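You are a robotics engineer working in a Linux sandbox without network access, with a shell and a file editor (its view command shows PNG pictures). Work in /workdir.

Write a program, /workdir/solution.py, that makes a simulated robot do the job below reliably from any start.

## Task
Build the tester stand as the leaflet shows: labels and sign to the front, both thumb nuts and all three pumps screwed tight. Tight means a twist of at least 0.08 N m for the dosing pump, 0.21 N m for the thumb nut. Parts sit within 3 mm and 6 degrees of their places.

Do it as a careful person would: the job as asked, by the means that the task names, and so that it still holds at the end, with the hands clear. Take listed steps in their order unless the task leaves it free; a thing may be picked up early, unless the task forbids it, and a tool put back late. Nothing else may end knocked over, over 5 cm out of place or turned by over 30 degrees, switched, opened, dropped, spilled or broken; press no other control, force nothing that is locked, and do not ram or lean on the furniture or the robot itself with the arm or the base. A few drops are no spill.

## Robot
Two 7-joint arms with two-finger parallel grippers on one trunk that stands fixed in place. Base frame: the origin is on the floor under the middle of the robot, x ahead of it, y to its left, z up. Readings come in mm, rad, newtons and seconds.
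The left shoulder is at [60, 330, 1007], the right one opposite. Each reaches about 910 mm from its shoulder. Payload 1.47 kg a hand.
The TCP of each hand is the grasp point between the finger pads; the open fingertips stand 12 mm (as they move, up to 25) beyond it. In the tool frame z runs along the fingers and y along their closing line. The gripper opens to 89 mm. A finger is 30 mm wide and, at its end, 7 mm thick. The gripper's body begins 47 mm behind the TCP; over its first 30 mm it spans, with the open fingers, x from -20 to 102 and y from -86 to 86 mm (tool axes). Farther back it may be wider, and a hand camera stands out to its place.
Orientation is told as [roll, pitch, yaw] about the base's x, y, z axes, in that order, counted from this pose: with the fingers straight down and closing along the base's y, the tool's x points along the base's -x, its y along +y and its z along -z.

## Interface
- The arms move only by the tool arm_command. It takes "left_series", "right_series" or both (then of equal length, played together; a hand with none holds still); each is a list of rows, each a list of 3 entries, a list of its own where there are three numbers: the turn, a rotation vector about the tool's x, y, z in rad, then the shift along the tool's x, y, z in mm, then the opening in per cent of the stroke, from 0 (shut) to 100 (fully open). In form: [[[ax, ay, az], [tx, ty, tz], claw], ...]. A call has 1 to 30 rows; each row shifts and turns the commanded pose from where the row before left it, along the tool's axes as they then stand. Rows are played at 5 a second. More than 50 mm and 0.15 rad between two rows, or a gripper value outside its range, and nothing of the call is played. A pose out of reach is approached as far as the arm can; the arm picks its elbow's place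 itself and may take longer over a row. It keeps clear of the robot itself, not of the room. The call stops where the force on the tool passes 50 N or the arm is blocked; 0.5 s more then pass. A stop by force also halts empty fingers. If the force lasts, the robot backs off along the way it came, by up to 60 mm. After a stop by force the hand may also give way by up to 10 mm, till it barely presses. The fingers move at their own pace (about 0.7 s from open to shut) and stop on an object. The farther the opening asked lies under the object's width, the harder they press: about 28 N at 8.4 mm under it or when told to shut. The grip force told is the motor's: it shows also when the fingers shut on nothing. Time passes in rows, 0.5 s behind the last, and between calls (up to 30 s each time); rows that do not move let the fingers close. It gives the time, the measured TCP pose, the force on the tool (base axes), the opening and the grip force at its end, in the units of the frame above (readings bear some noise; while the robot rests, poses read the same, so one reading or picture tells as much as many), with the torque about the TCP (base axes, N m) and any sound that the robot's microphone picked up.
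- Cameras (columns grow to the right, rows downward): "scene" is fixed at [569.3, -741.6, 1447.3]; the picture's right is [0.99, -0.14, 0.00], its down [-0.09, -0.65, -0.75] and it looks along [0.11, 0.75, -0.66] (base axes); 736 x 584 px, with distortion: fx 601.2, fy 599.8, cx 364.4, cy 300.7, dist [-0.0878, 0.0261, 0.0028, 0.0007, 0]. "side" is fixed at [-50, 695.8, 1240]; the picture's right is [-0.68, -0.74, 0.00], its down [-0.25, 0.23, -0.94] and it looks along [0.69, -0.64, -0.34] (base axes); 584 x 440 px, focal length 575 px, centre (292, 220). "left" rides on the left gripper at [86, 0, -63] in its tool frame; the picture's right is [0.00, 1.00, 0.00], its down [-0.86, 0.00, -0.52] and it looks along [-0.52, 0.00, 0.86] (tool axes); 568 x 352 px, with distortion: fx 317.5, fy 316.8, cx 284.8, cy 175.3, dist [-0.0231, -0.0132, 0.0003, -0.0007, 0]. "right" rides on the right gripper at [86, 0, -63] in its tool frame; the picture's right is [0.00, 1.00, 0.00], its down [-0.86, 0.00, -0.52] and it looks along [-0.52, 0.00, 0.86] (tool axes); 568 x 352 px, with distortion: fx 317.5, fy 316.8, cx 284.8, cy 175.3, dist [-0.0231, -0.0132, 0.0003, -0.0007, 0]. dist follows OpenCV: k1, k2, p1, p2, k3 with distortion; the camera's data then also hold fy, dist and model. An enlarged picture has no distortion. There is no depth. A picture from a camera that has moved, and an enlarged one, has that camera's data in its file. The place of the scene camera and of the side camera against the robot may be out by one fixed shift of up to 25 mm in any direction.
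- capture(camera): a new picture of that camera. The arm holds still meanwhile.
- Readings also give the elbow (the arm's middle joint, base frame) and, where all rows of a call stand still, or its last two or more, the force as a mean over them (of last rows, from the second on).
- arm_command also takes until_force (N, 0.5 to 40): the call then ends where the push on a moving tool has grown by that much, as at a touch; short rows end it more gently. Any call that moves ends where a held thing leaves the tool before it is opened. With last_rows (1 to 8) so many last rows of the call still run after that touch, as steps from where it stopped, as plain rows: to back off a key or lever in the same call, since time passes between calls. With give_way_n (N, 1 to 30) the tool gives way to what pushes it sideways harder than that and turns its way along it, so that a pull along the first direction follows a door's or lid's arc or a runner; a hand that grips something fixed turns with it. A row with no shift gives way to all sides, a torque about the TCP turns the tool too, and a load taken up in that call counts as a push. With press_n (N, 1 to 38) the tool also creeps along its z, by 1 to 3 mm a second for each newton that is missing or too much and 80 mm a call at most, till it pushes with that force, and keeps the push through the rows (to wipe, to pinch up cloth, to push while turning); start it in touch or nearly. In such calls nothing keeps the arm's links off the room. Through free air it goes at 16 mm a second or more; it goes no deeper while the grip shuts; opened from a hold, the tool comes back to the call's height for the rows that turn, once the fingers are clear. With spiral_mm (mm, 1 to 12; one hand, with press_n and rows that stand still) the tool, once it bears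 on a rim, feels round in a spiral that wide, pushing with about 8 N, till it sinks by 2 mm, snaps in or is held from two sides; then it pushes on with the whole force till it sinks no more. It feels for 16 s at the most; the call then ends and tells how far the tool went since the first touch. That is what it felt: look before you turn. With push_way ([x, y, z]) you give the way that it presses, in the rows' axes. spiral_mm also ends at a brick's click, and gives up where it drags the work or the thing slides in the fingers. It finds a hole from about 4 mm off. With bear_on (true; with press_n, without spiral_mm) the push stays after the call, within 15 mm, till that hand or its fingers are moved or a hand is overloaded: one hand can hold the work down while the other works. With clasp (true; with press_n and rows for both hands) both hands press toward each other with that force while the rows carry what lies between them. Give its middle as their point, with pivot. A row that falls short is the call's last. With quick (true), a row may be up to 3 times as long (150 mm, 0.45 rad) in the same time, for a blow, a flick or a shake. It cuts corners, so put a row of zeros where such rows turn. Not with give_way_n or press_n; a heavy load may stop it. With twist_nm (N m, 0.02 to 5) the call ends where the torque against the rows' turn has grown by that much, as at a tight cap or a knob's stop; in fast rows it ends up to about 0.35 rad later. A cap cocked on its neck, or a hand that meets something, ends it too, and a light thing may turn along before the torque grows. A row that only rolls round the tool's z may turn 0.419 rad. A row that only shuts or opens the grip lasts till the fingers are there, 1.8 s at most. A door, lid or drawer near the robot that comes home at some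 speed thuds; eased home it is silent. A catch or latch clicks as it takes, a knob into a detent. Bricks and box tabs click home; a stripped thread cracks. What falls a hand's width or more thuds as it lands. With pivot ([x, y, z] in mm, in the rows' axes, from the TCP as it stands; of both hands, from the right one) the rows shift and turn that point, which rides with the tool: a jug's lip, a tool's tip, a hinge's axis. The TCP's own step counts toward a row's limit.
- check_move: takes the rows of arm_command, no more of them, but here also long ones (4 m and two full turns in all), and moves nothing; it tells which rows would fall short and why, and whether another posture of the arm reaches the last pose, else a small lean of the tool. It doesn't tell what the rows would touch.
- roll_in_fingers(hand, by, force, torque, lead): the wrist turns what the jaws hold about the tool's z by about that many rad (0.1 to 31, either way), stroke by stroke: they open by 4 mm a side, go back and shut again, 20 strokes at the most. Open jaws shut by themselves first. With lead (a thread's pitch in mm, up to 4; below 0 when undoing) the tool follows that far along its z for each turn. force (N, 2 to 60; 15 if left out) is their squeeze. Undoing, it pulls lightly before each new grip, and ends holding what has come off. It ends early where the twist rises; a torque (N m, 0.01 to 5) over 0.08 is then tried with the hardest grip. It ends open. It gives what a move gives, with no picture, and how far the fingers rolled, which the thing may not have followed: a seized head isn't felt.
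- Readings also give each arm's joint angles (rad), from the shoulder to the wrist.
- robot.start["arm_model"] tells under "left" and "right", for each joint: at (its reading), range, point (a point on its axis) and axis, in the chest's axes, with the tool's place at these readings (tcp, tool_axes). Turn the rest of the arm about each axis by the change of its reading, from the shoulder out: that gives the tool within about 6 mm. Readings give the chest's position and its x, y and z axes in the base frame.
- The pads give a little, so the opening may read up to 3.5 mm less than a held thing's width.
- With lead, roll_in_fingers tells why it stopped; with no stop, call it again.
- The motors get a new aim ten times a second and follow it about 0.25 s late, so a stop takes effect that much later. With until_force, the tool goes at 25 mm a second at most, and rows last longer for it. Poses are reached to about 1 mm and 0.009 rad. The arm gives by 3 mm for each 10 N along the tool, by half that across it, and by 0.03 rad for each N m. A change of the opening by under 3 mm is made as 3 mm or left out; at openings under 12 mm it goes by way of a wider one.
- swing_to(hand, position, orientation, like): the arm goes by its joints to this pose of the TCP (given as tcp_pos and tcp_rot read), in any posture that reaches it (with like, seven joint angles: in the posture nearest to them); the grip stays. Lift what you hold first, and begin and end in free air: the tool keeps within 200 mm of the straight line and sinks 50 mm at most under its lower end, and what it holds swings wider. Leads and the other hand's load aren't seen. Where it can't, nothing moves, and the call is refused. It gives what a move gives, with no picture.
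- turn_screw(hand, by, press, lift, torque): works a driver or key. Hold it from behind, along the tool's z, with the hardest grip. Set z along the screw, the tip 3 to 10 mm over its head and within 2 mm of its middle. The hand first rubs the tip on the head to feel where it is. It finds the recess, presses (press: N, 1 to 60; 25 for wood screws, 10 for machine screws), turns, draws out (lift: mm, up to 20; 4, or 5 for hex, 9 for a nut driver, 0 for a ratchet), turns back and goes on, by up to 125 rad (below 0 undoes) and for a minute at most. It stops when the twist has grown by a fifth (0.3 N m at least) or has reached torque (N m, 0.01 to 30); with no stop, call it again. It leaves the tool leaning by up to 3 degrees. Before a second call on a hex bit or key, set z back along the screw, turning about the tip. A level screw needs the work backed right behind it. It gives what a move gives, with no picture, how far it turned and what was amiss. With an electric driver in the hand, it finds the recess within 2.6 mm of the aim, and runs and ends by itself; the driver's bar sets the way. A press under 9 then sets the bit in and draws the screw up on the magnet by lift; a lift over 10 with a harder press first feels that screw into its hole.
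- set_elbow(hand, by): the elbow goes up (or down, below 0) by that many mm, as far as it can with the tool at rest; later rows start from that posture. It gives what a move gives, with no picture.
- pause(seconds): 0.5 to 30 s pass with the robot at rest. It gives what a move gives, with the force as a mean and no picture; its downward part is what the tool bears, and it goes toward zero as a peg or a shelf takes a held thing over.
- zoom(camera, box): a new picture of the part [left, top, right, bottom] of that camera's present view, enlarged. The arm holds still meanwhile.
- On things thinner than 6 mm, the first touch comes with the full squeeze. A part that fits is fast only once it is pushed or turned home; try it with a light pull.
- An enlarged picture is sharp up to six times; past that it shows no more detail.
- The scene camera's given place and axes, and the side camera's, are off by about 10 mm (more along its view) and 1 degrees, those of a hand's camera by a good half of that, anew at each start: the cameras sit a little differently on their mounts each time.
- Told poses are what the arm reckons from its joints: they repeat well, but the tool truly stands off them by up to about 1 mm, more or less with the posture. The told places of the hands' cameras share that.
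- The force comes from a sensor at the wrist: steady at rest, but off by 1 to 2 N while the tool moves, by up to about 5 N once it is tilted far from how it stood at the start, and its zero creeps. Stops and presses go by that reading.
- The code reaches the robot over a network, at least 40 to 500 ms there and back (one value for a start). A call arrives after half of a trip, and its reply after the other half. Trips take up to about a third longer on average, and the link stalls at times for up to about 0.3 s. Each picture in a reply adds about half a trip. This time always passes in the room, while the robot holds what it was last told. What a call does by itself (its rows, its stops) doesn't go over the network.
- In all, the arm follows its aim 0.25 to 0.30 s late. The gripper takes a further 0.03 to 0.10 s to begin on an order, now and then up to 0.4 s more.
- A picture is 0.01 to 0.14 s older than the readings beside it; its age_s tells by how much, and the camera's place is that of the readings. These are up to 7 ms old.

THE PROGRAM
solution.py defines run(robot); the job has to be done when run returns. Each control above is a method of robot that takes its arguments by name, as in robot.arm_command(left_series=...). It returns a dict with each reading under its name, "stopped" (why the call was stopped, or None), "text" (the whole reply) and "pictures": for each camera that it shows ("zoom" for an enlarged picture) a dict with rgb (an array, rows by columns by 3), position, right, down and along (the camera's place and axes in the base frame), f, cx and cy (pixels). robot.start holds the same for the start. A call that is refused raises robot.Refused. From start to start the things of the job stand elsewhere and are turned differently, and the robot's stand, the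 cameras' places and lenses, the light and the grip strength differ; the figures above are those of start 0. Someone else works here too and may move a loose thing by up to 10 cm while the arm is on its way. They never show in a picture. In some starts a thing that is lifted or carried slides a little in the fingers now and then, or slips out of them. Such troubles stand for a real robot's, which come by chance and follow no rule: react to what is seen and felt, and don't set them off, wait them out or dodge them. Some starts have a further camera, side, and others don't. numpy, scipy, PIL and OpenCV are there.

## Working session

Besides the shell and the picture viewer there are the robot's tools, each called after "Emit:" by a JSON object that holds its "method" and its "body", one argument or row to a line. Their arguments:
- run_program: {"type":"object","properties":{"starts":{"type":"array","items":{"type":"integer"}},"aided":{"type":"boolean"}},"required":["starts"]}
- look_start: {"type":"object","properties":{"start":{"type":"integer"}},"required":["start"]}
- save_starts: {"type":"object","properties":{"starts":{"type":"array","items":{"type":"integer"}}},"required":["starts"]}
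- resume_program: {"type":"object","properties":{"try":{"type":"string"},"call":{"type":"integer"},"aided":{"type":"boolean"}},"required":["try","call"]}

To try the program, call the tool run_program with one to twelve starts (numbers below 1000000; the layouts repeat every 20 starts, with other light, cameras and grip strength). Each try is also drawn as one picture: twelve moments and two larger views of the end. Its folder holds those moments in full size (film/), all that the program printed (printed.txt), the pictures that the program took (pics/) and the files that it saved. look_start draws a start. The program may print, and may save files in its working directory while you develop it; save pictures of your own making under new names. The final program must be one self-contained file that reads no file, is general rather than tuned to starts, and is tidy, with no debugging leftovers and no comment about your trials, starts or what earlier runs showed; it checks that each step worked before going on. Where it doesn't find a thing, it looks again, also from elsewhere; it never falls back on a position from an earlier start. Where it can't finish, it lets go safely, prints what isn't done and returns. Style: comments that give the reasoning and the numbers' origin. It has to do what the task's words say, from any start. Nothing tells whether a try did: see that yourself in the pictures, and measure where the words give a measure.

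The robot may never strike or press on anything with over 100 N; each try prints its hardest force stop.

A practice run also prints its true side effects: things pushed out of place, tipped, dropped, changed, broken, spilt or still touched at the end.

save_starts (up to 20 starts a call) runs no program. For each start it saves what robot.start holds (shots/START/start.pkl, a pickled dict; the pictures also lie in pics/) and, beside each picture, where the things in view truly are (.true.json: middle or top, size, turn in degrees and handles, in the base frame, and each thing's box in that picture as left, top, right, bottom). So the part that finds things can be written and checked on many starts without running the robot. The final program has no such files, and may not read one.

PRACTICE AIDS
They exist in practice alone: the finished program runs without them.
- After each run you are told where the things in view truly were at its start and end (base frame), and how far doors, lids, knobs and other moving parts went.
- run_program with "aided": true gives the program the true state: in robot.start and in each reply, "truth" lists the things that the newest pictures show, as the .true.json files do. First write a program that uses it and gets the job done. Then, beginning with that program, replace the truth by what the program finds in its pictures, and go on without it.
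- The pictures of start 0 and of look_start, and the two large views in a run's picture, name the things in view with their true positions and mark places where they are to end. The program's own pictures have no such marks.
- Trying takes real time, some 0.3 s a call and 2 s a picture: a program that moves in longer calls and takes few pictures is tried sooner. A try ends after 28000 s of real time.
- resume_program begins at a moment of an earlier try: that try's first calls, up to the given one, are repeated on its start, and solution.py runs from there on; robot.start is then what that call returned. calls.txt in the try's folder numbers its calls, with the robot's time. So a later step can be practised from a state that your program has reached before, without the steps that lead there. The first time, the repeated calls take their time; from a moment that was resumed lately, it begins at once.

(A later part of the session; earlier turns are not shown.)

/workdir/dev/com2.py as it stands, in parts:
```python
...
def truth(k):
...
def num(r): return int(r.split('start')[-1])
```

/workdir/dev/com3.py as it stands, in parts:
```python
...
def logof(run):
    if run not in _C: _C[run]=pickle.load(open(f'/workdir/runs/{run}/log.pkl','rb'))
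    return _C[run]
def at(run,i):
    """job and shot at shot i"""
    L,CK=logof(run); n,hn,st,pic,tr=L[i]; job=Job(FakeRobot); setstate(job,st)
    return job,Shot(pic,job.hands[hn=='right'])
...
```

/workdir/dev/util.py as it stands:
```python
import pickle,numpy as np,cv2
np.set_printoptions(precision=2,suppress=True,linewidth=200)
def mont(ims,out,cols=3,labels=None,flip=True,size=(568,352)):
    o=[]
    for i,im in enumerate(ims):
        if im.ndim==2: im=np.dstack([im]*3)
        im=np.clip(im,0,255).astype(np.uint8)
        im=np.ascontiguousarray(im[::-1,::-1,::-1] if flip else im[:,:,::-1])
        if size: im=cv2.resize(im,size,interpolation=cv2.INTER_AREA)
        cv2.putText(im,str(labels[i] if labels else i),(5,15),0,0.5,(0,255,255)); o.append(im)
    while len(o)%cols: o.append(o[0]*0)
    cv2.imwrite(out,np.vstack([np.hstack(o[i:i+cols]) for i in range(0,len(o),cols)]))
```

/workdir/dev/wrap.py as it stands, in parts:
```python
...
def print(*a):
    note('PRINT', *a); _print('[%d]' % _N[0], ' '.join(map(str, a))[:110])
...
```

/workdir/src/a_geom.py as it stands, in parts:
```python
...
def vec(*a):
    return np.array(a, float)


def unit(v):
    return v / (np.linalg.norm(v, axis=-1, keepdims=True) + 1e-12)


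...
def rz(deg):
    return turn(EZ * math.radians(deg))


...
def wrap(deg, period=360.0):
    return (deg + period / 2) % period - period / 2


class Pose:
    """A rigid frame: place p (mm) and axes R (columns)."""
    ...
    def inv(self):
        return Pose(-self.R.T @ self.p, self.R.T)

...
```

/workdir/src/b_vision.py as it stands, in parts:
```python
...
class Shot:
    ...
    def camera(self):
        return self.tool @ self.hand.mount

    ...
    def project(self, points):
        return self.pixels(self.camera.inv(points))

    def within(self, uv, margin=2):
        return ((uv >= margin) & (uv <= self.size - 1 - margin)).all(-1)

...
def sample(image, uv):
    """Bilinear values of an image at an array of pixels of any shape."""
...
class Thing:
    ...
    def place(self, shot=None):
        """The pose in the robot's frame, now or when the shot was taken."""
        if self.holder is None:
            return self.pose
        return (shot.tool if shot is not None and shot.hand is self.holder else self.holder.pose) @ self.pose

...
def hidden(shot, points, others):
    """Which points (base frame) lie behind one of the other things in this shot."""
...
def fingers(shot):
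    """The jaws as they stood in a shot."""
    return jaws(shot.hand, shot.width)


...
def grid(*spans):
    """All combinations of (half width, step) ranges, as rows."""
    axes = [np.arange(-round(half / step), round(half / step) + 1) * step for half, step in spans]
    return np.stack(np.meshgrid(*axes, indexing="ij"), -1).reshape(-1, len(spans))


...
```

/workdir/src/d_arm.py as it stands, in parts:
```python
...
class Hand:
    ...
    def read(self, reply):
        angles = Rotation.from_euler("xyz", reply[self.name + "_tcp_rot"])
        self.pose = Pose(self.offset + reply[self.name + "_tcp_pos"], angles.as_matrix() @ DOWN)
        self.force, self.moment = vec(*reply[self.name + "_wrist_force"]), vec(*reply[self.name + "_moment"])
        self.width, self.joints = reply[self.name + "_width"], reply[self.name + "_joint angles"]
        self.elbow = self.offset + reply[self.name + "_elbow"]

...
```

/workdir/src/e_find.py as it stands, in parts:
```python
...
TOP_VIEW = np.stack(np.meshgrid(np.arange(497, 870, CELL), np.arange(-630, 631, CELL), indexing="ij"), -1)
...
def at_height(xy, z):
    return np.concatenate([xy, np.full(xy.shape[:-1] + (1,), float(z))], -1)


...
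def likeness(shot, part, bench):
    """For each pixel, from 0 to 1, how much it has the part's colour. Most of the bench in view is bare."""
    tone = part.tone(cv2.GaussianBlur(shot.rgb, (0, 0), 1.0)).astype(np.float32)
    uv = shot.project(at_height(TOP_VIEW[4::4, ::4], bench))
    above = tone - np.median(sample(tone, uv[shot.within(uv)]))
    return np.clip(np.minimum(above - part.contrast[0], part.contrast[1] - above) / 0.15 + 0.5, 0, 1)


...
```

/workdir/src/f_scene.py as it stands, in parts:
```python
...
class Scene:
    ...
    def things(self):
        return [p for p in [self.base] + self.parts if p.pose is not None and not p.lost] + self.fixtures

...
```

```bash
cd /workdir && cat dev/b.sh dev/wrap.py dev/res.py dev/ed.py dev/com3.py dev/s4.py; ls dev runs; ls runs/032* | head -40
```

```text
#!/bin/bash
cd /workdir; cat src/*.py dev/wrap.py "$@" > solution.py; python3 -c "import solution" && wc -l solution.py


# ---- dev wrapper ----
import pickle, time, traceback, os
np.set_printoptions(precision=2, suppress=True, linewidth=220)
_LOG, _TR, _JOB, _N = [], [], [], [0]
def note(*a):
    _TR.append('   # ' + ' '.join(str(x) for x in a))
def _state(job):
    who = lambda h: None if h is None else h.name
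    return dict(parts=[(None if p.pose is None else (p.pose.p, p.pose.R), who(p.holder), p.lost, getattr(getattr(p, 'label', None), 'drawn', None)) for p in [job.base] + job.parts],
                fix=[(f.pose.p, f.pose.R) for f in job.fixtures], bench=job.bench,
                hands=[(h.pose.p, h.pose.R, h.width, h.opening, h.mount.p, h.mount.R, h in job.parked) for h in job.hands], offs=[h.offset for h in job.hands])
class _Spy:
    def __init__(s, r): s._r = r; s.start = r.start
    def __getattr__(s, name):
        f = getattr(s._r, name)
        def call(**k):
            r = f(**k); _N[0] += 1
            hn = k.get('hand') or k.get('camera') or ('left' if 'left_series' in k else 'right')
            if hn not in ('left', 'right'): hn = 'left'
            rows = k.get(hn + '_series')
            line = '%d t=%.1f %s %s' % (_N[0], r.get('clock', 0), name[:4], hn[0])
            if name == 'capture':
                line += ' shot %d' % len(_LOG)
                _LOG.append((_N[0], hn, _state(_JOB[0]), r['pictures'][hn], r.get('truth')))
            elif hn + '_tcp_pos' in r:
                P = Pose(r[hn + '_tcp_pos'], Rotation.from_euler('xyz', r[hn + '_tcp_rot']).as_matrix() @ DOWN)
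                line += ' n=%d %s %s F%s M%s w=%.1f' % (len(rows or []), {a: b for a, b in k.items() if a in ('until_force', 'press_n', 'twist_nm', 'spiral_mm')} or '', P,
                    np.array(r[hn + '_wrist_force']), np.array(r[hn + '_moment']), r[hn + '_width'])
                line += ' q[%s]' % ' '.join('%.1f' % q for q in r[hn + '_joint angles'])
                if r['stopped']: line += ' STOP ' + r['stopped'][:110]
                line += ''.join(' | ' + l[:160] for l in r['text'].split('\n') if any(w in l for w in ('sound', 'out of reach', 'spiral', 'heard')))
            _TR.append(line)
            return r
        return call
def _traced(owner, name):
    f = owner[name] if isinstance(owner, dict) else getattr(owner, name)
    def g(*a, **k):
        t = time.process_time(); r = f(*a, **k)
        p = [x for x in a if isinstance(x, Part)]
        note(name, *[(x.name, x.pose) for x in p], r if not isinstance(r, float) else round(r, 2), 'cpu %.1f' % (time.process_time() - t), a[0].base.pose if name == 'align' else '')
        return r
    owner.__setitem__(name, g) if isinstance(owner, dict) else setattr(owner, name, g)
for _n in ('refine', 'find', 'calibrate', 'face_label'): _traced(globals(), _n)
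for _n in ('sight', 'align', 'arc'): _traced(Job, _n)
_init = Job.__init__
def _init2(self, robot):
    _init(self, robot); _JOB.append(self)
Job.__init__ = _init2
_persist = Job.persist
def _persist2(self, part, *a):
    note('==== STEP', part.name, 'call', _N[0]); _CK.append((_N[0], _state(self))); return _persist(self, part, *a)
Job.persist = _persist2
_CK = []
_print = print
def print(*a):
    note('PRINT', *a); _print('[%d]' % _N[0], ' '.join(map(str, a))[:110])
_run = run
def run(robot):
    t = time.time()
    try:
        _run(_Spy(robot))
    except Trouble as tr:
        note(traceback.format_exc()); _print("GAVE UP", tr)
    except Exception:
        note(traceback.format_exc()); _print(traceback.format_exc()[-500:])
    finally:
        _CK.append((_N[0], _state(_JOB[0])))
        _print('calls', _N[0], 'shots', len(_LOG), 'wall %.0f' % (time.time() - t))
        open('trace.txt', 'w').write('\n'.join(_TR)); pickle.dump((_LOG, _CK), open('log.pkl', 'wb'))
# usage: res.py RUN CHECKPOINT experiment.py   -> builds solution.py for resume_program, prints the call number
import sys,pickle,base64,subprocess,re
run,ck,exp=sys.argv[1],int(sys.argv[2]),sys.argv[3]
L,CK=pickle.load(open(f'/workdir/runs/{run}/log.pkl','rb'))
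n,st=CK[ck]
s0=pickle.load(open('/workdir/shots/0/start.pkl','rb'))
start={k:v for k,v in s0.items() if k.endswith(('tcp_pos','tcp_rot','wrist_force','moment','width','elbow','angles')) or k=='chest position'}
start['pictures']={h:{k:[float(x) for x in s0['pictures'][h][k]] for k in('position','right','down','along')} for h in('left','right')}
src=open('/workdir/dev/com3.py').read(); ss=src[src.index('def setstate'):src.index('_C={}')]
import numpy as np
def plain(x):
    if isinstance(x,np.ndarray): return x.tolist()
    if isinstance(x,dict): return {k:plain(v) for k,v in x.items()}
    if isinstance(x,(list,tuple)): return [plain(v) for v in x]
    if isinstance(x,np.generic): return x.item()
    return x
open('/tmp/res_extra.py','w').write(f'''
_ST={plain(st)!r}
_ST['offs']=[np.array(o) for o in _ST.get('offs',[[0.,0,0]]*2)]
_START={plain(start)!r}
{ss}
def _run(spy):
    spy.start=_START
    job=Job(spy); setstate(job,_ST)
    r=spy.pause(seconds=0.5)
    for h in job.hands: h.read(r)
    experiment(job)
'''+open(exp).read())
subprocess.run(['/workdir/dev/b.sh','/tmp/res_extra.py']); print('resume',run,'call',n, [c[0] for c in CK])
def sub(p,*pairs):
    p='/workdir/'+p; s=open(p).read()
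    for a,b in zip(pairs[::2],pairs[1::2]):
        assert s.count(a)==1,(p,a,s.count(a)); s=s.replace(a,b)
    open(p,'w').write(s)
def cut(p,a,b,new):
    p='/workdir/'+p; s=open(p).read(); assert s.count(a)==1,(a,s.count(a)); i=s.index(a); j=s.index(b,i+1) if b else len(s)
    open(p,'w').write(s[:i]+new+s[j:])
exec(open('/workdir/dev/com2.py').read())
def note(*a): print(*a)
class FakeRobot:
    start=pickle.load(open('/workdir/shots/0/start.pkl','rb'))
def setstate(job,st):
    H={h.name:h for h in job.hands}; H['base']=job.base; H[None]=None
    for h,(p,R,w,o,mp,mR,pk) in zip(job.hands,st['hands']):
        h.pose=Pose(p,R); h.width=w; h.opening=o; h.mount=Pose(mp,mR); h.load=None
    for q,(pose,who,lost,lab) in zip([job.base]+job.parts,st['parts']):
        q.pose=None if pose is None else Pose(*pose); q.holder=H[who]; q.lost=lost
        if lab is not None: q.label.drawn=lab
        if who in('left','right'): H[who].load=q
    job.bench=st['bench']
    for h,o in zip(job.hands,st.get('offs',[np.zeros(3)]*2)): h.shoulder=h.shoulder+o-h.offset; h.offset=o
    job.parked={h for h,x in zip(job.hands,st['hands']) if x[6]}
    if st['fix']:
        keep=[(q,q.pose) for q in job.parts]
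        for q in job.parts: q.pose=Pose(np.random.rand(3))
        job.set_fixtures()
        for q,p in keep: q.pose=p
        for f,p in zip(job.fixtures,st['fix']): f.pose=Pose(*p)
_C={}
def logof(run):
    if run not in _C: _C[run]=pickle.load(open(f'/workdir/runs/{run}/log.pkl','rb'))
    return _C[run]
def at(run,i):
    """job and shot at shot i"""
    L,CK=logof(run); n,hn,st,pic,tr=L[i]; job=Job(FakeRobot); setstate(job,st)
    return job,Shot(pic,job.hands[hn=='right'])
def show(run,ids,out='pics/m.png',cols=2,wires=True,size=(852,528)):
    ims=[]
    for i in ids:
        j,s=at(run,i); ims.append(wire(s,[t for t in j.things() if t.tone is not None] if wires else [],sc=2))
    mont(ims,out,cols=cols,labels=list(ids),flip=False,size=size)
exec(open('dev/com3.py').read())
run=sys.argv[1]; w=sys.argv[2]=='w'; show(run,[int(a) for a in sys.argv[3:]],wires=w,cols=2 if len(sys.argv)<8 else 3,size=(852,528) if len(sys.argv)<8 else (640,397))
dev:
b.sh
cal.py
com2.py
com3.py
common.py
e1.py
e10.py
e11.py
e12.py
e13.py
e14.py
e15.py
e16.py
e17.py
e18.py
e2.py
e3.py
e4.py
e5.py
e6.py
e7.py
e8.py
e9.py
ed.py
g1.py
g10.py
g2.py
g3.py
g4.py
g5.py
g6.py
g7.py
g8.py
g9.py
kin.py
lib0.py
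lib1.py
mk.sh
models0.py
mont.py
mounts0.pkl
mounts1.pkl
mounts2.pkl
res.py
s1.py
s2.py
s3.py
s4.py
showlog.py
t1.py
util.py
v0.py
v1.py
v2.py
wrap.py
x1.py
x2.py
x3.py

runs:
002_start1
003_start1
004_start1
005_start1
007_start0
008_start0
009_start1
009_start2
009_start3
009_start4
010_start0
011_start0
012_start0
013_start0
014_start0
015_start0
016_start0
017_start0
018_start0
019_start0
022_start21
022_start26
022_start30
022_start31
022_start32
022_start33
022_start34
022_start35
022_start36
022_start37
022_start38
022_start39
023_start0
024_start0
025_start0
026_start0
026_start41
026_start42
026_start44
027_start44
028_start44
029_start41
029_start44
030_start44
031_start44
032_start42
032_start44
032_start45
032_start46
runs/032_start42:
calls.txt
film
film.png
pics
printed.txt
solution.py

runs/032_start44:
calls.txt
film
film.png
log.pkl
pics
printed.txt
solution.py
trace.txt

runs/032_start45:
calls.txt
film
film.png
log.pkl
pics
printed.txt
solution.py
trace.txt

runs/032_start46:
calls.txt
film
film.png
log.pkl
pics
printed.txt
solution.py
trace.txt
```

```bash
cd /workdir && cat dev/com2.py; grep -n "face_label\|find \|shot" runs/032_start45/trace.txt | head -60
```

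```text
import sys,json,glob,time,pickle
exec(open('/workdir/dev/util.py').read())
for _f in sorted(glob.glob('/workdir/src/*.py')): exec(compile(open(_f).read(),_f,'exec'))
class FakeHand:
    def __init__(s,name):
        s.name=name; s.width=88.8; s.side=1 if name=='left' else -1
        a=math.radians(31.144)
        s.told_mount=Pose([86.2,0,-62.4],np.array([[0,1,0],[-math.cos(a),0,-math.sin(a)],[-math.sin(a),0,math.cos(a)]]).T); s.mount=s.told_mount; s.pose=Pose()
def mstr(H): return '%s %s'%(H.mount.p-H.told_mount.p,np.degrees(turn_of(H.mount.R@H.told_mount.R.T)))
def loadlog(f):
    H={n:FakeHand(n) for n in ('left','right')}; out=[]
    for tag,n,p,R,w,c in pickle.load(open(f,'rb')):
        H[n].width=w; H[n].pose=Pose(p,R); s=Shot(c,H[n]); s.tag=tag; s.pic=c; out.append(s)
    return H,out
def truth(k):
    th={}
    for f in glob.glob(f'/workdir/shots/{k%20}/pics/*.true.json'):
        for t in json.load(open(f))['things']: th[(t['name'],tuple(t['centre']))]=t
    T=[t for k,t in sorted(th.items())]; out=[]
    bs=sorted([t for t in T if 'bottle' in t['name']],key=lambda t:t['centre'][1])
    def P(t): return Pose(t['centre'][:2]+[t['foot_top_z'][0]],rz(t['yaw']+90))
    for t,(c,f) in zip(bs,(('orange',orange),('yellow',yellow),('green',green))):
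        o=Bottle(c,f); o.pose=P(t); out.append(o)
    for t in T:
        n=t['name'].split()[-1]
        o={'plate':Plate,'tray':Tray,'sign':Sign,'nut':lambda:Nut('nut'),'pump':lambda:Pump('pump')}.get(n,lambda:None)()
        if o: o.pose=P(t).shifted([7,0,78] if n=='pump' else [0,0,0]); out.append(o)
    b=Base(); b.pose=Pose([700,0,740])
    return [b]+out
def draw(shot,outs,sc=2,tol=1.3,im=None):
    if im is None: im=cv2.resize(np.clip(shot.rgb,0,255).astype(np.uint8),None,fx=sc,fy=sc,interpolation=cv2.INTER_CUBIC)
    for o in outs:
        if o.shot is not shot: continue
        ok=(o.weight>0)&(np.abs(o.misfit())<tol) if hasattr(o,'weight') else np.ones(len(o.points),bool)
        for p,g in zip(o.pixels(),ok):
            cv2.circle(im,tuple(int(round(((v+.5)*sc-.5)*16)) for v in p),14,(0,255,255) if g else (255,0,0),-1,cv2.LINE_AA,4)
    return im
def wire(shot,thing,sc=3,col=(255,0,0)):
    im=cv2.resize(np.clip(shot.rgb,0,255).astype(np.uint8),None,fx=sc,fy=sc,interpolation=cv2.INTER_CUBIC)
    for th in (thing if isinstance(thing,list) else [thing]):
      pl=th.place(shot); eye=pl.inv(shot.camera.p)
      for s in th.solids:
        for sh,t,p in s.edges(eye,1.5):
            ok=th.hit(eye,unit(sh-eye))[0]>np.linalg.norm(sh-eye,axis=1)-1.5
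            ok&=shot.camera.inv(pl(p))[:,2]>20
            for q in shot.project(pl(p[ok])): cv2.circle(im,tuple(int(round(((np.clip(v,-999,2999)+.5)*sc-.5)*16)) for v in q),10,col,-1,cv2.LINE_AA,4)
    return im
RUNS=sorted(glob.glob('/workdir/runs/022_start*'))
def num(r): return int(r.split('start')[-1])
3:3 t=0.0 capt l shot 0
6:6 t=0.0 capt r shot 1
8:8 t=0.0 capt l shot 2
10:10 t=0.0 capt l shot 3
12:12 t=0.0 capt l shot 4
18:14 t=0.0 capt l shot 5
21:17 t=0.0 capt r shot 6
23:19 t=0.0 capt r shot 7
25:21 t=0.0 capt r shot 8
31:23 t=0.0 capt r shot 9
37:   # find ('sign', (770.4, 290.6, 746.0; yaw -0.3, tilt 0.0)) True cpu 1.7 
39:   # find ('yellow bottle', (570.9, 307.3, 740.0; yaw 5.6, tilt 0.0)) True cpu 0.4 
43:   # find ('green bottle', (571.6, 400.4, 740.0; yaw -36.1, tilt 0.0)) True cpu 1.2 
45:   # find ('orange bottle', (555.0, 98.7, 740.0; yaw 31.5, tilt 0.0)) True cpu 0.6 
47:   # find ('locking plate', (685.4, 330.0, 756.0; yaw -0.0, tilt 0.0)) True cpu 1.1 
52:   # find ('drip tray', (676.6, -270.6, 740.0; yaw -6.0, tilt 0.0)) True cpu 1.8 
54:   # find ('dosing pump', (755.1, -370.4, 832.0; yaw 1.1, tilt 0.0)) True cpu 0.6 
56:   # find ('dosing pump', (755.1, -230.6, 832.0; yaw 0.5, tilt 0.0)) True cpu 0.6 
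58:   # find ('dosing pump', (755.1, -300.5, 832.0; yaw 0.8, tilt 0.0)) True cpu 0.6 
60:   # find ('thumb nut', (541.3, -252.1, 740.0; yaw 0.0, tilt 0.0)) True cpu 0.2 
63:   # find ('thumb nut', (552.9, 85.9, 740.0; yaw 0.0, tilt 0.0)) True cpu 0.4 
64:   # face_label ('yellow bottle', (570.9, 307.3, 740.0; yaw 5.6, tilt 0.0)) True cpu 0.0 
65:   # face_label ('green bottle', (571.6, 400.4, 740.0; yaw -36.1, tilt 0.0)) False cpu 0.0 
67:26 t=0.0 capt l shot 10
69:   # face_label ('green bottle', (572.2, 401.8, 740.0; yaw -21.4, tilt 0.0)) True cpu 0.0 
70:   # face_label ('orange bottle', (555.0, 98.7, 740.0; yaw -148.5, tilt 0.0)) True cpu 0.0 
74:29 t=0.0 capt r shot 11
82:36 t=0.0 capt r shot 12
95:45 t=0.0 capt r shot 13
102:48 t=0.0 capt r shot 14
110:55 t=0.0 capt r shot 15
122:63 t=0.0 capt r shot 16
129:66 t=0.0 capt l shot 17
137:73 t=0.0 capt l shot 18
149:81 t=0.0 capt l shot 19
155:83 t=0.0 capt l shot 20
163:90 t=0.0 capt l shot 21
176:99 t=0.0 capt l shot 22
182:101 t=0.0 capt l shot 23
190:108 t=0.0 capt l shot 24
203:117 t=0.0 capt l shot 25
210:120 t=0.0 capt r shot 26
218:127 t=0.0 capt r shot 27
280:175 t=0.0 capt r shot 28
287:178 t=0.0 capt l shot 29
292:181 t=0.0 capt l shot 30
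294:183 t=0.0 capt l shot 31
299:   # find ('thumb nut', (593.7, -181.1, 740.0; yaw -0.0, tilt 0.0)) True cpu 0.2 
302:186 t=0.0 capt r shot 32
317:200 t=0.0 capt l shot 33
327:208 t=0.0 capt l shot 34
329:210 t=0.0 capt l shot 35
332:   # find ('thumb nut', (574.0, -43.8, 740.0; yaw 0.0, tilt 0.0)) True cpu 0.2 
334:212 t=0.0 capt l shot 36
342:219 t=0.0 capt l shot 37
345:221 t=0.0 capt r shot 38
360:230 t=0.0 capt l shot 39
363:232 t=0.0 capt r shot 40
429:283 t=0.0 capt l shot 41
436:286 t=0.0 capt r shot 42
```

```bash
cd /workdir && python3 dev/s4.py 032_start45 n 0 1 3 5 7 9
```

```text
(no output)
```

View /workdir/pics/m.png

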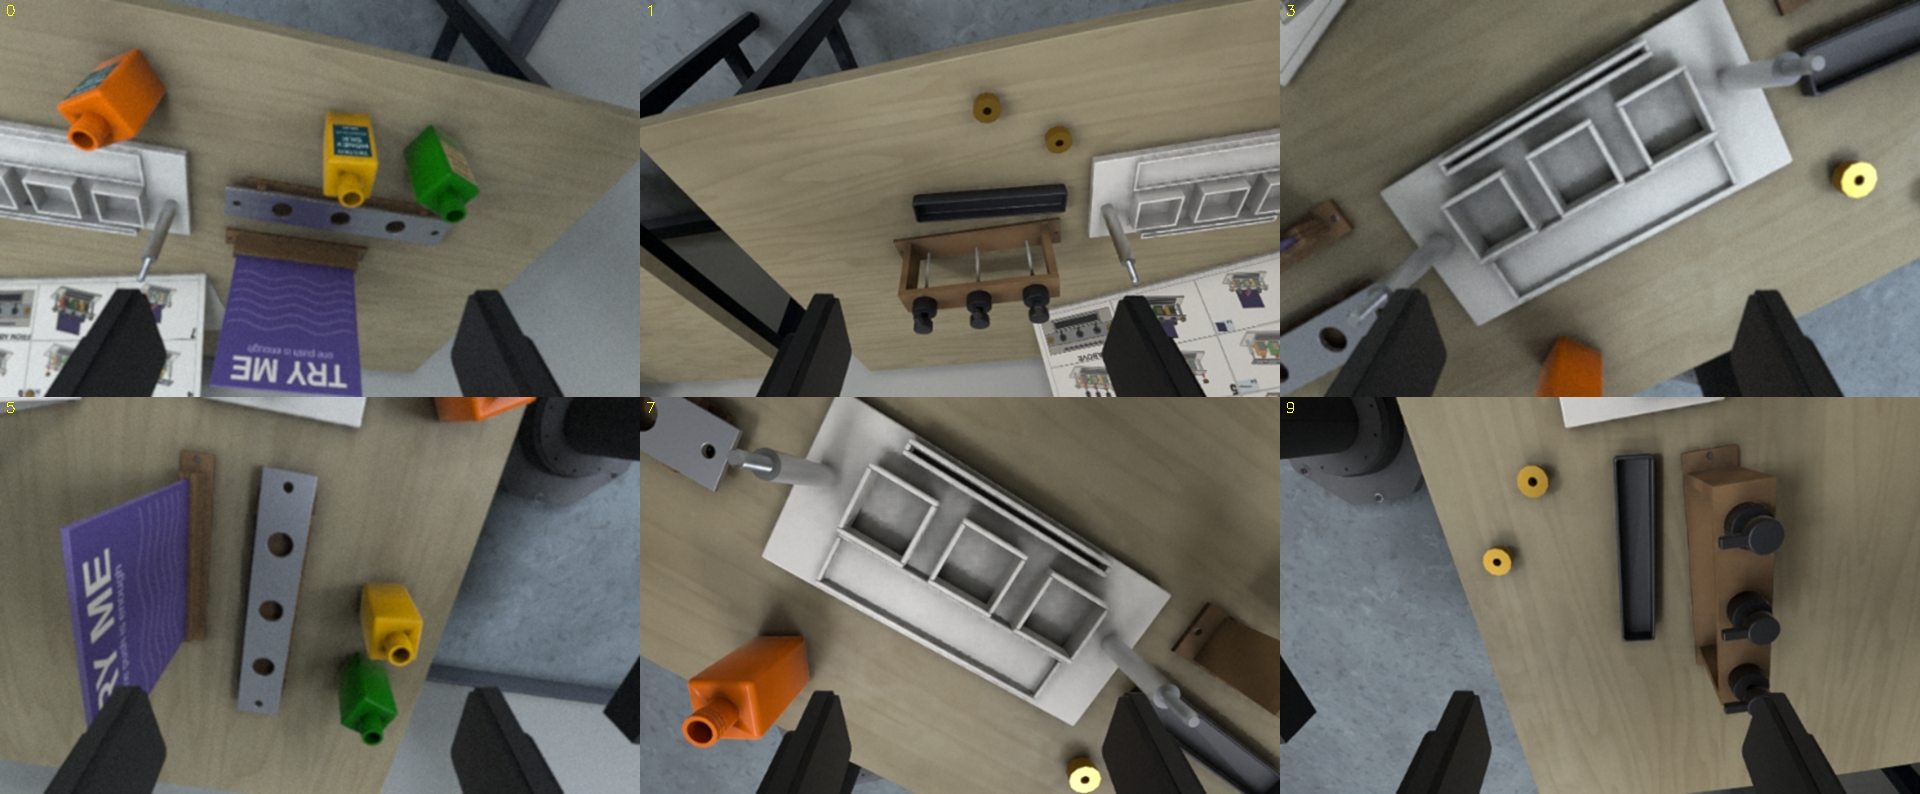

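```bash
cd /workdir && cat > dev/l1.py <<'E'
exec(open('dev/com3.py').read())
np.set_printoptions(precision=2,suppress=True)
run='032_start45'
job,_=at(run,11)
shots=[]
for i in (0,1,3,5,7,9):
    j,s=at(run,i); s.hand=job.hands[s.hand.name=='right']; shots.append(s)
b=job.bottles['orange']
mid, half = (b.label.lo + b.label.hi) / 2, (b.label.hi - b.label.lo) / 2
patch = mid + 0.7 * half * grid((0, 1), (1, 0.25), (1, 0.25))
for s in shots:
    col=likeness(s,b,740)
    for k in range(4):
        side=b.pose@Pose(R=rz(90*k)); pts=side(patch); uv=s.project(pts)
        seen=s.within(uv)&~hidden(s,pts,[o for o in job.things() if o is not b]+[fingers(s)])
        f=unit(s.camera.p-side(mid))@-side.R[:,0]
        if f>0.1 and seen.mean()>0.2: print(shots.index(s),round(side.yaw),round(f,2),round(seen.mean(),2),sample(col,uv[seen]).mean().round(2),sample(s.rgb,uv[seen]).mean(0),sample(s.rgb,uv[seen]).std(0))
E
python3 dev/l1.py
```

```text
0 -58 0.56 1.0 1.0 [154.23  73.27   6.71] [10.67  4.9   3.39]
0 32 0.18 1.0 0.0 [ 88.54 104.4  103.96] [ 8.48 12.58 15.7 ]
2 -148 0.2 0.58 0.32 [109.83  61.18  29.57] [ 6.29  7.17 10.87]
2 122 0.61 0.83 1.0 [138.41  64.61   4.79] [4.38 2.69 2.05]
3 -148 0.32 0.32 0.56 [115.55  59.7   22.81] [3.57 2.21 4.75]
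4 -148 0.34 1.0 0.58 [116.42  58.4   21.33] [5.6  5.55 9.88]
4 122 0.45 1.0 0.98 [154.75  72.11  12.  ] [6.32 3.79 6.34]
```

```bash
cd /workdir && cat > dev/l2.py <<'E'
exec(open('dev/com3.py').read())
np.set_printoptions(precision=2,suppress=True,linewidth=200)
rows=[]
for run in ['026_start41','026_start42','026_start44','026_start0','029_start41','032_start44','032_start45','032_start46']:
    try: L,CK=logof(run)
    except Exception as e: print(run,e); continue
    k=num(run); T={t.name:t for t in truth(k)}
    try: j0,_=at(run,len(L)-1)
    except Exception as e: print(run,e); continue
    for i in range(min(len(L),45)):
        j,s=at(run,i)
        if i<10:
            s.hand.mount=j0.hands[s.hand.name=='right'].mount
            j,_=at(run,min(12,len(L)-1))
        for b in j.bottles.values():
            if b.pose is None or b.lost: continue
            P=b.place(s); 
            if b.holder is None:
                ty=T[b.name].pose.yaw; lab=round(wrap(ty-P.yaw)/90)%4
            else:
                lab=2 if (run=='032_start45' and 'orange' in b.name) else 0
            mid, half = (b.label.lo + b.label.hi) / 2, (b.label.hi - b.label.lo) / 2
            patch = mid + 0.7 * half * grid((0, 1), (1, 0.25), (1, 0.25))
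            tone=b.tone(cv2.GaussianBlur(s.rgb,(0,0),1.0)).astype(np.float32)
            uv = s.project(at_height(TOP_VIEW[4::4, ::4], 740))
            if s.within(uv).sum()<10: continue
            bench=np.median(sample(tone, uv[s.within(uv)]))
            neck=P(vec(0,0,90)+grid((6,3),(6,3),(6,3))); 
            for q in range(4):
                side=P@Pose(R=rz(90*q)); pts=side(patch); uv=s.project(pts)
                if s.camera.inv(pts)[:,2].min()<30: continue
                seen=s.within(uv)&~hidden(s,pts,[o for o in j.things() if o is not b]+[fingers(s)])
                f=unit(s.camera.p-side(mid))@-side.R[:,0]
                if f>0.1 and seen.mean()>0.4:
                    un=s.project(neck); un=un[s.within(un)]
                    rows.append((b.name[0],q==lab,f,np.median(sample(tone,uv[seen]))-bench,run,i,b.holder is None))
for c in 'ygo':
    for l in (True,False):
        for lo,hi in ((.1,.2),(.2,.4),(.4,1)):
            v=np.array([r[3] for r in rows if r[0]==c and r[1]==l and lo<r[2]<=hi])
            if len(v): print(c,l,lo,len(v),np.quantile(v,[0,.05,.25,.5,.75,.95,1]))
print([r for r in rows if r[2]>.2 and ((r[1] and r[3]>.25) or (not r[1] and r[3]<.42))])
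E
python3 dev/l2.py
```

```text
y True 0.2 12 [-0.63 -0.61 -0.56 -0.46 -0.41 -0.26 -0.18]
y True 0.4 46 [-1.24 -1.17 -1.06 -0.96 -0.84 -0.69 -0.59]
y False 0.1 38 [0.14 0.16 0.36 0.51 0.69 0.85 0.9 ]
y False 0.2 35 [0.13 0.41 0.62 0.74 0.99 1.47 1.81]
y False 0.4 39 [0.54 0.77 1.39 1.85 2.11 2.32 2.47]
g True 0.1 1 [0. 0. 0. 0. 0. 0. 0.]
g True 0.2 10 [-0.09 -0.08 -0.07 -0.06 -0.06 -0.05 -0.04]
g True 0.4 36 [-0.08 -0.08 -0.07 -0.07 -0.07 -0.06 -0.06]
g False 0.1 24 [0.15 0.16 0.24 0.35 0.44 0.64 0.66]
g False 0.2 58 [0.25 0.32 0.48 0.53 0.66 0.78 1.13]
g False 0.4 37 [0.76 1.   1.16 1.33 1.47 1.52 1.58]
o True 0.1 1 [-0.2 -0.2 -0.2 -0.2 -0.2 -0.2 -0.2]
o True 0.2 7 [-0.34 -0.34 -0.33 -0.27 -0.22 -0.17 -0.16]
o True 0.4 34 [-0.68 -0.66 -0.58 -0.49 -0.44  0.02  0.64]
o False 0.1 37 [-0.39  0.17  0.31  0.43  0.48  0.55  0.58]
o False 0.2 69 [0.23 0.25 0.4  0.51 0.57 0.59 0.62]
o False 0.4 70 [-0.5   0.47  0.64  0.65  0.66  0.69  0.7 ]
[('o', False, np.float64(0.21392964651897708), np.float32(0.41279897), '026_start42', 18, False), ('o', False, np.float64(0.2554471981847397), np.float32(0.28573453), '026_start42', 20, False), ('o', False, np.float64(0.22594326443252563), np.float32(0.30498174), '026_start42', 21, False), ('o', False, np.float64(0.21631371391890464), np.float32(0.40195048), '026_start44', 19, False), ('o', False, np.float64(0.2545249825505748), np.float32(0.27609447), '026_start44', 21, False), ('o', False, np.float64(0.2600257308531102), np.float32(0.25097796), '026_start44', 22, False), ('o', False, np.float64(0.2599785880947538), np.float32(0.25705546), '026_start44', 23, False), ('o', False, np.float64(0.25837317849453817), np.float32(0.2525926), '026_start44', 24, False), ('o', False, np.float64(0.2516980685892572), np.float32(0.2351524), '026_start44',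 25, False), ('o', False, np.float64(0.2595247925797088), np.float32(0.24452798), '026_start44', 26, False), ('o', False, np.float64(0.22573840644178672), np.float32(0.22521603), '026_start44', 27, False), ('y', False, np.float64(0.21792907402398187), np.float32(0.12793335), '026_start44', 30, False), ('o', False, np.float64(0.2750085592234142), np.float32(0.3055498), '026_start0', 17, False), ('o', False, np.float64(0.26794455155600694), np.float32(0.28209722), '026_start0', 18, False), ('o', False, np.float64(0.26042261475771067), np.float32(0.27665257), '026_start0', 19, False), ('o', False, np.float64(0.22871731753088678), np.float32(0.24608198), '026_start0', 20, False), ('y', False, np.float64(0.2804679539597601), np.float32(0.38423365), '026_start0', 22, False), ('o', True, np.float64(0.6595521698525453), np.float32(0.6355492), '029_start41', 27, True), ('o', True, np.float64(0.6531193913384402), np.float32(0.6297862), '029_start41', 40, True), ('o', False, np.float64(0.654302731268429), np.float32(-0.49939272), '029_start41', 41, True), ('g', False, np.float64(0.2137809722124806), np.float32(0.35126007), '032_start44', 20, True), ('o', False, np.float64(0.2627030177218974), np.float32(0.26459315), '032_start44', 21, False), ('o', False, np.float64(0.42546796774157264), np.float32(0.400387), '032_start44', 25, False), ('g', False, np.float64(0.34318930124671093), np.float32(0.3325371), '032_start44', 31, False), ('g', False, np.float64(0.3443784682039448), np.float32(0.24759564), '032_start44', 35, False), ('g', False, np.float64(0.20189859664473866), np.float32(0.40247992), '032_start45', 17, True), ('o', False, np.float64(0.2725552576625694), np.float32(0.33255476), '032_start45', 18, False), ('g', False, np.float64(0.3412981539904894), np.float32(0.35719335), '032_start45',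 28, False), ('o', False, np.float64(0.29084722112225825), np.float32(0.40247664), '032_start45', 30, False), ('g', False, np.float64(0.33750733088557183), np.float32(0.2629569), '032_start45', 41, False), ('o', False, np.float64(0.2840816223429104), np.float32(0.3137887), '032_start46', 21, False), ('o', False, np.float64(0.393316795968282), np.float32(0.33529145), '032_start46', 32, False), ('g', False, np.float64(0.3437983618799027), np.float32(0.2739955), '032_start46', 36, False)]
```

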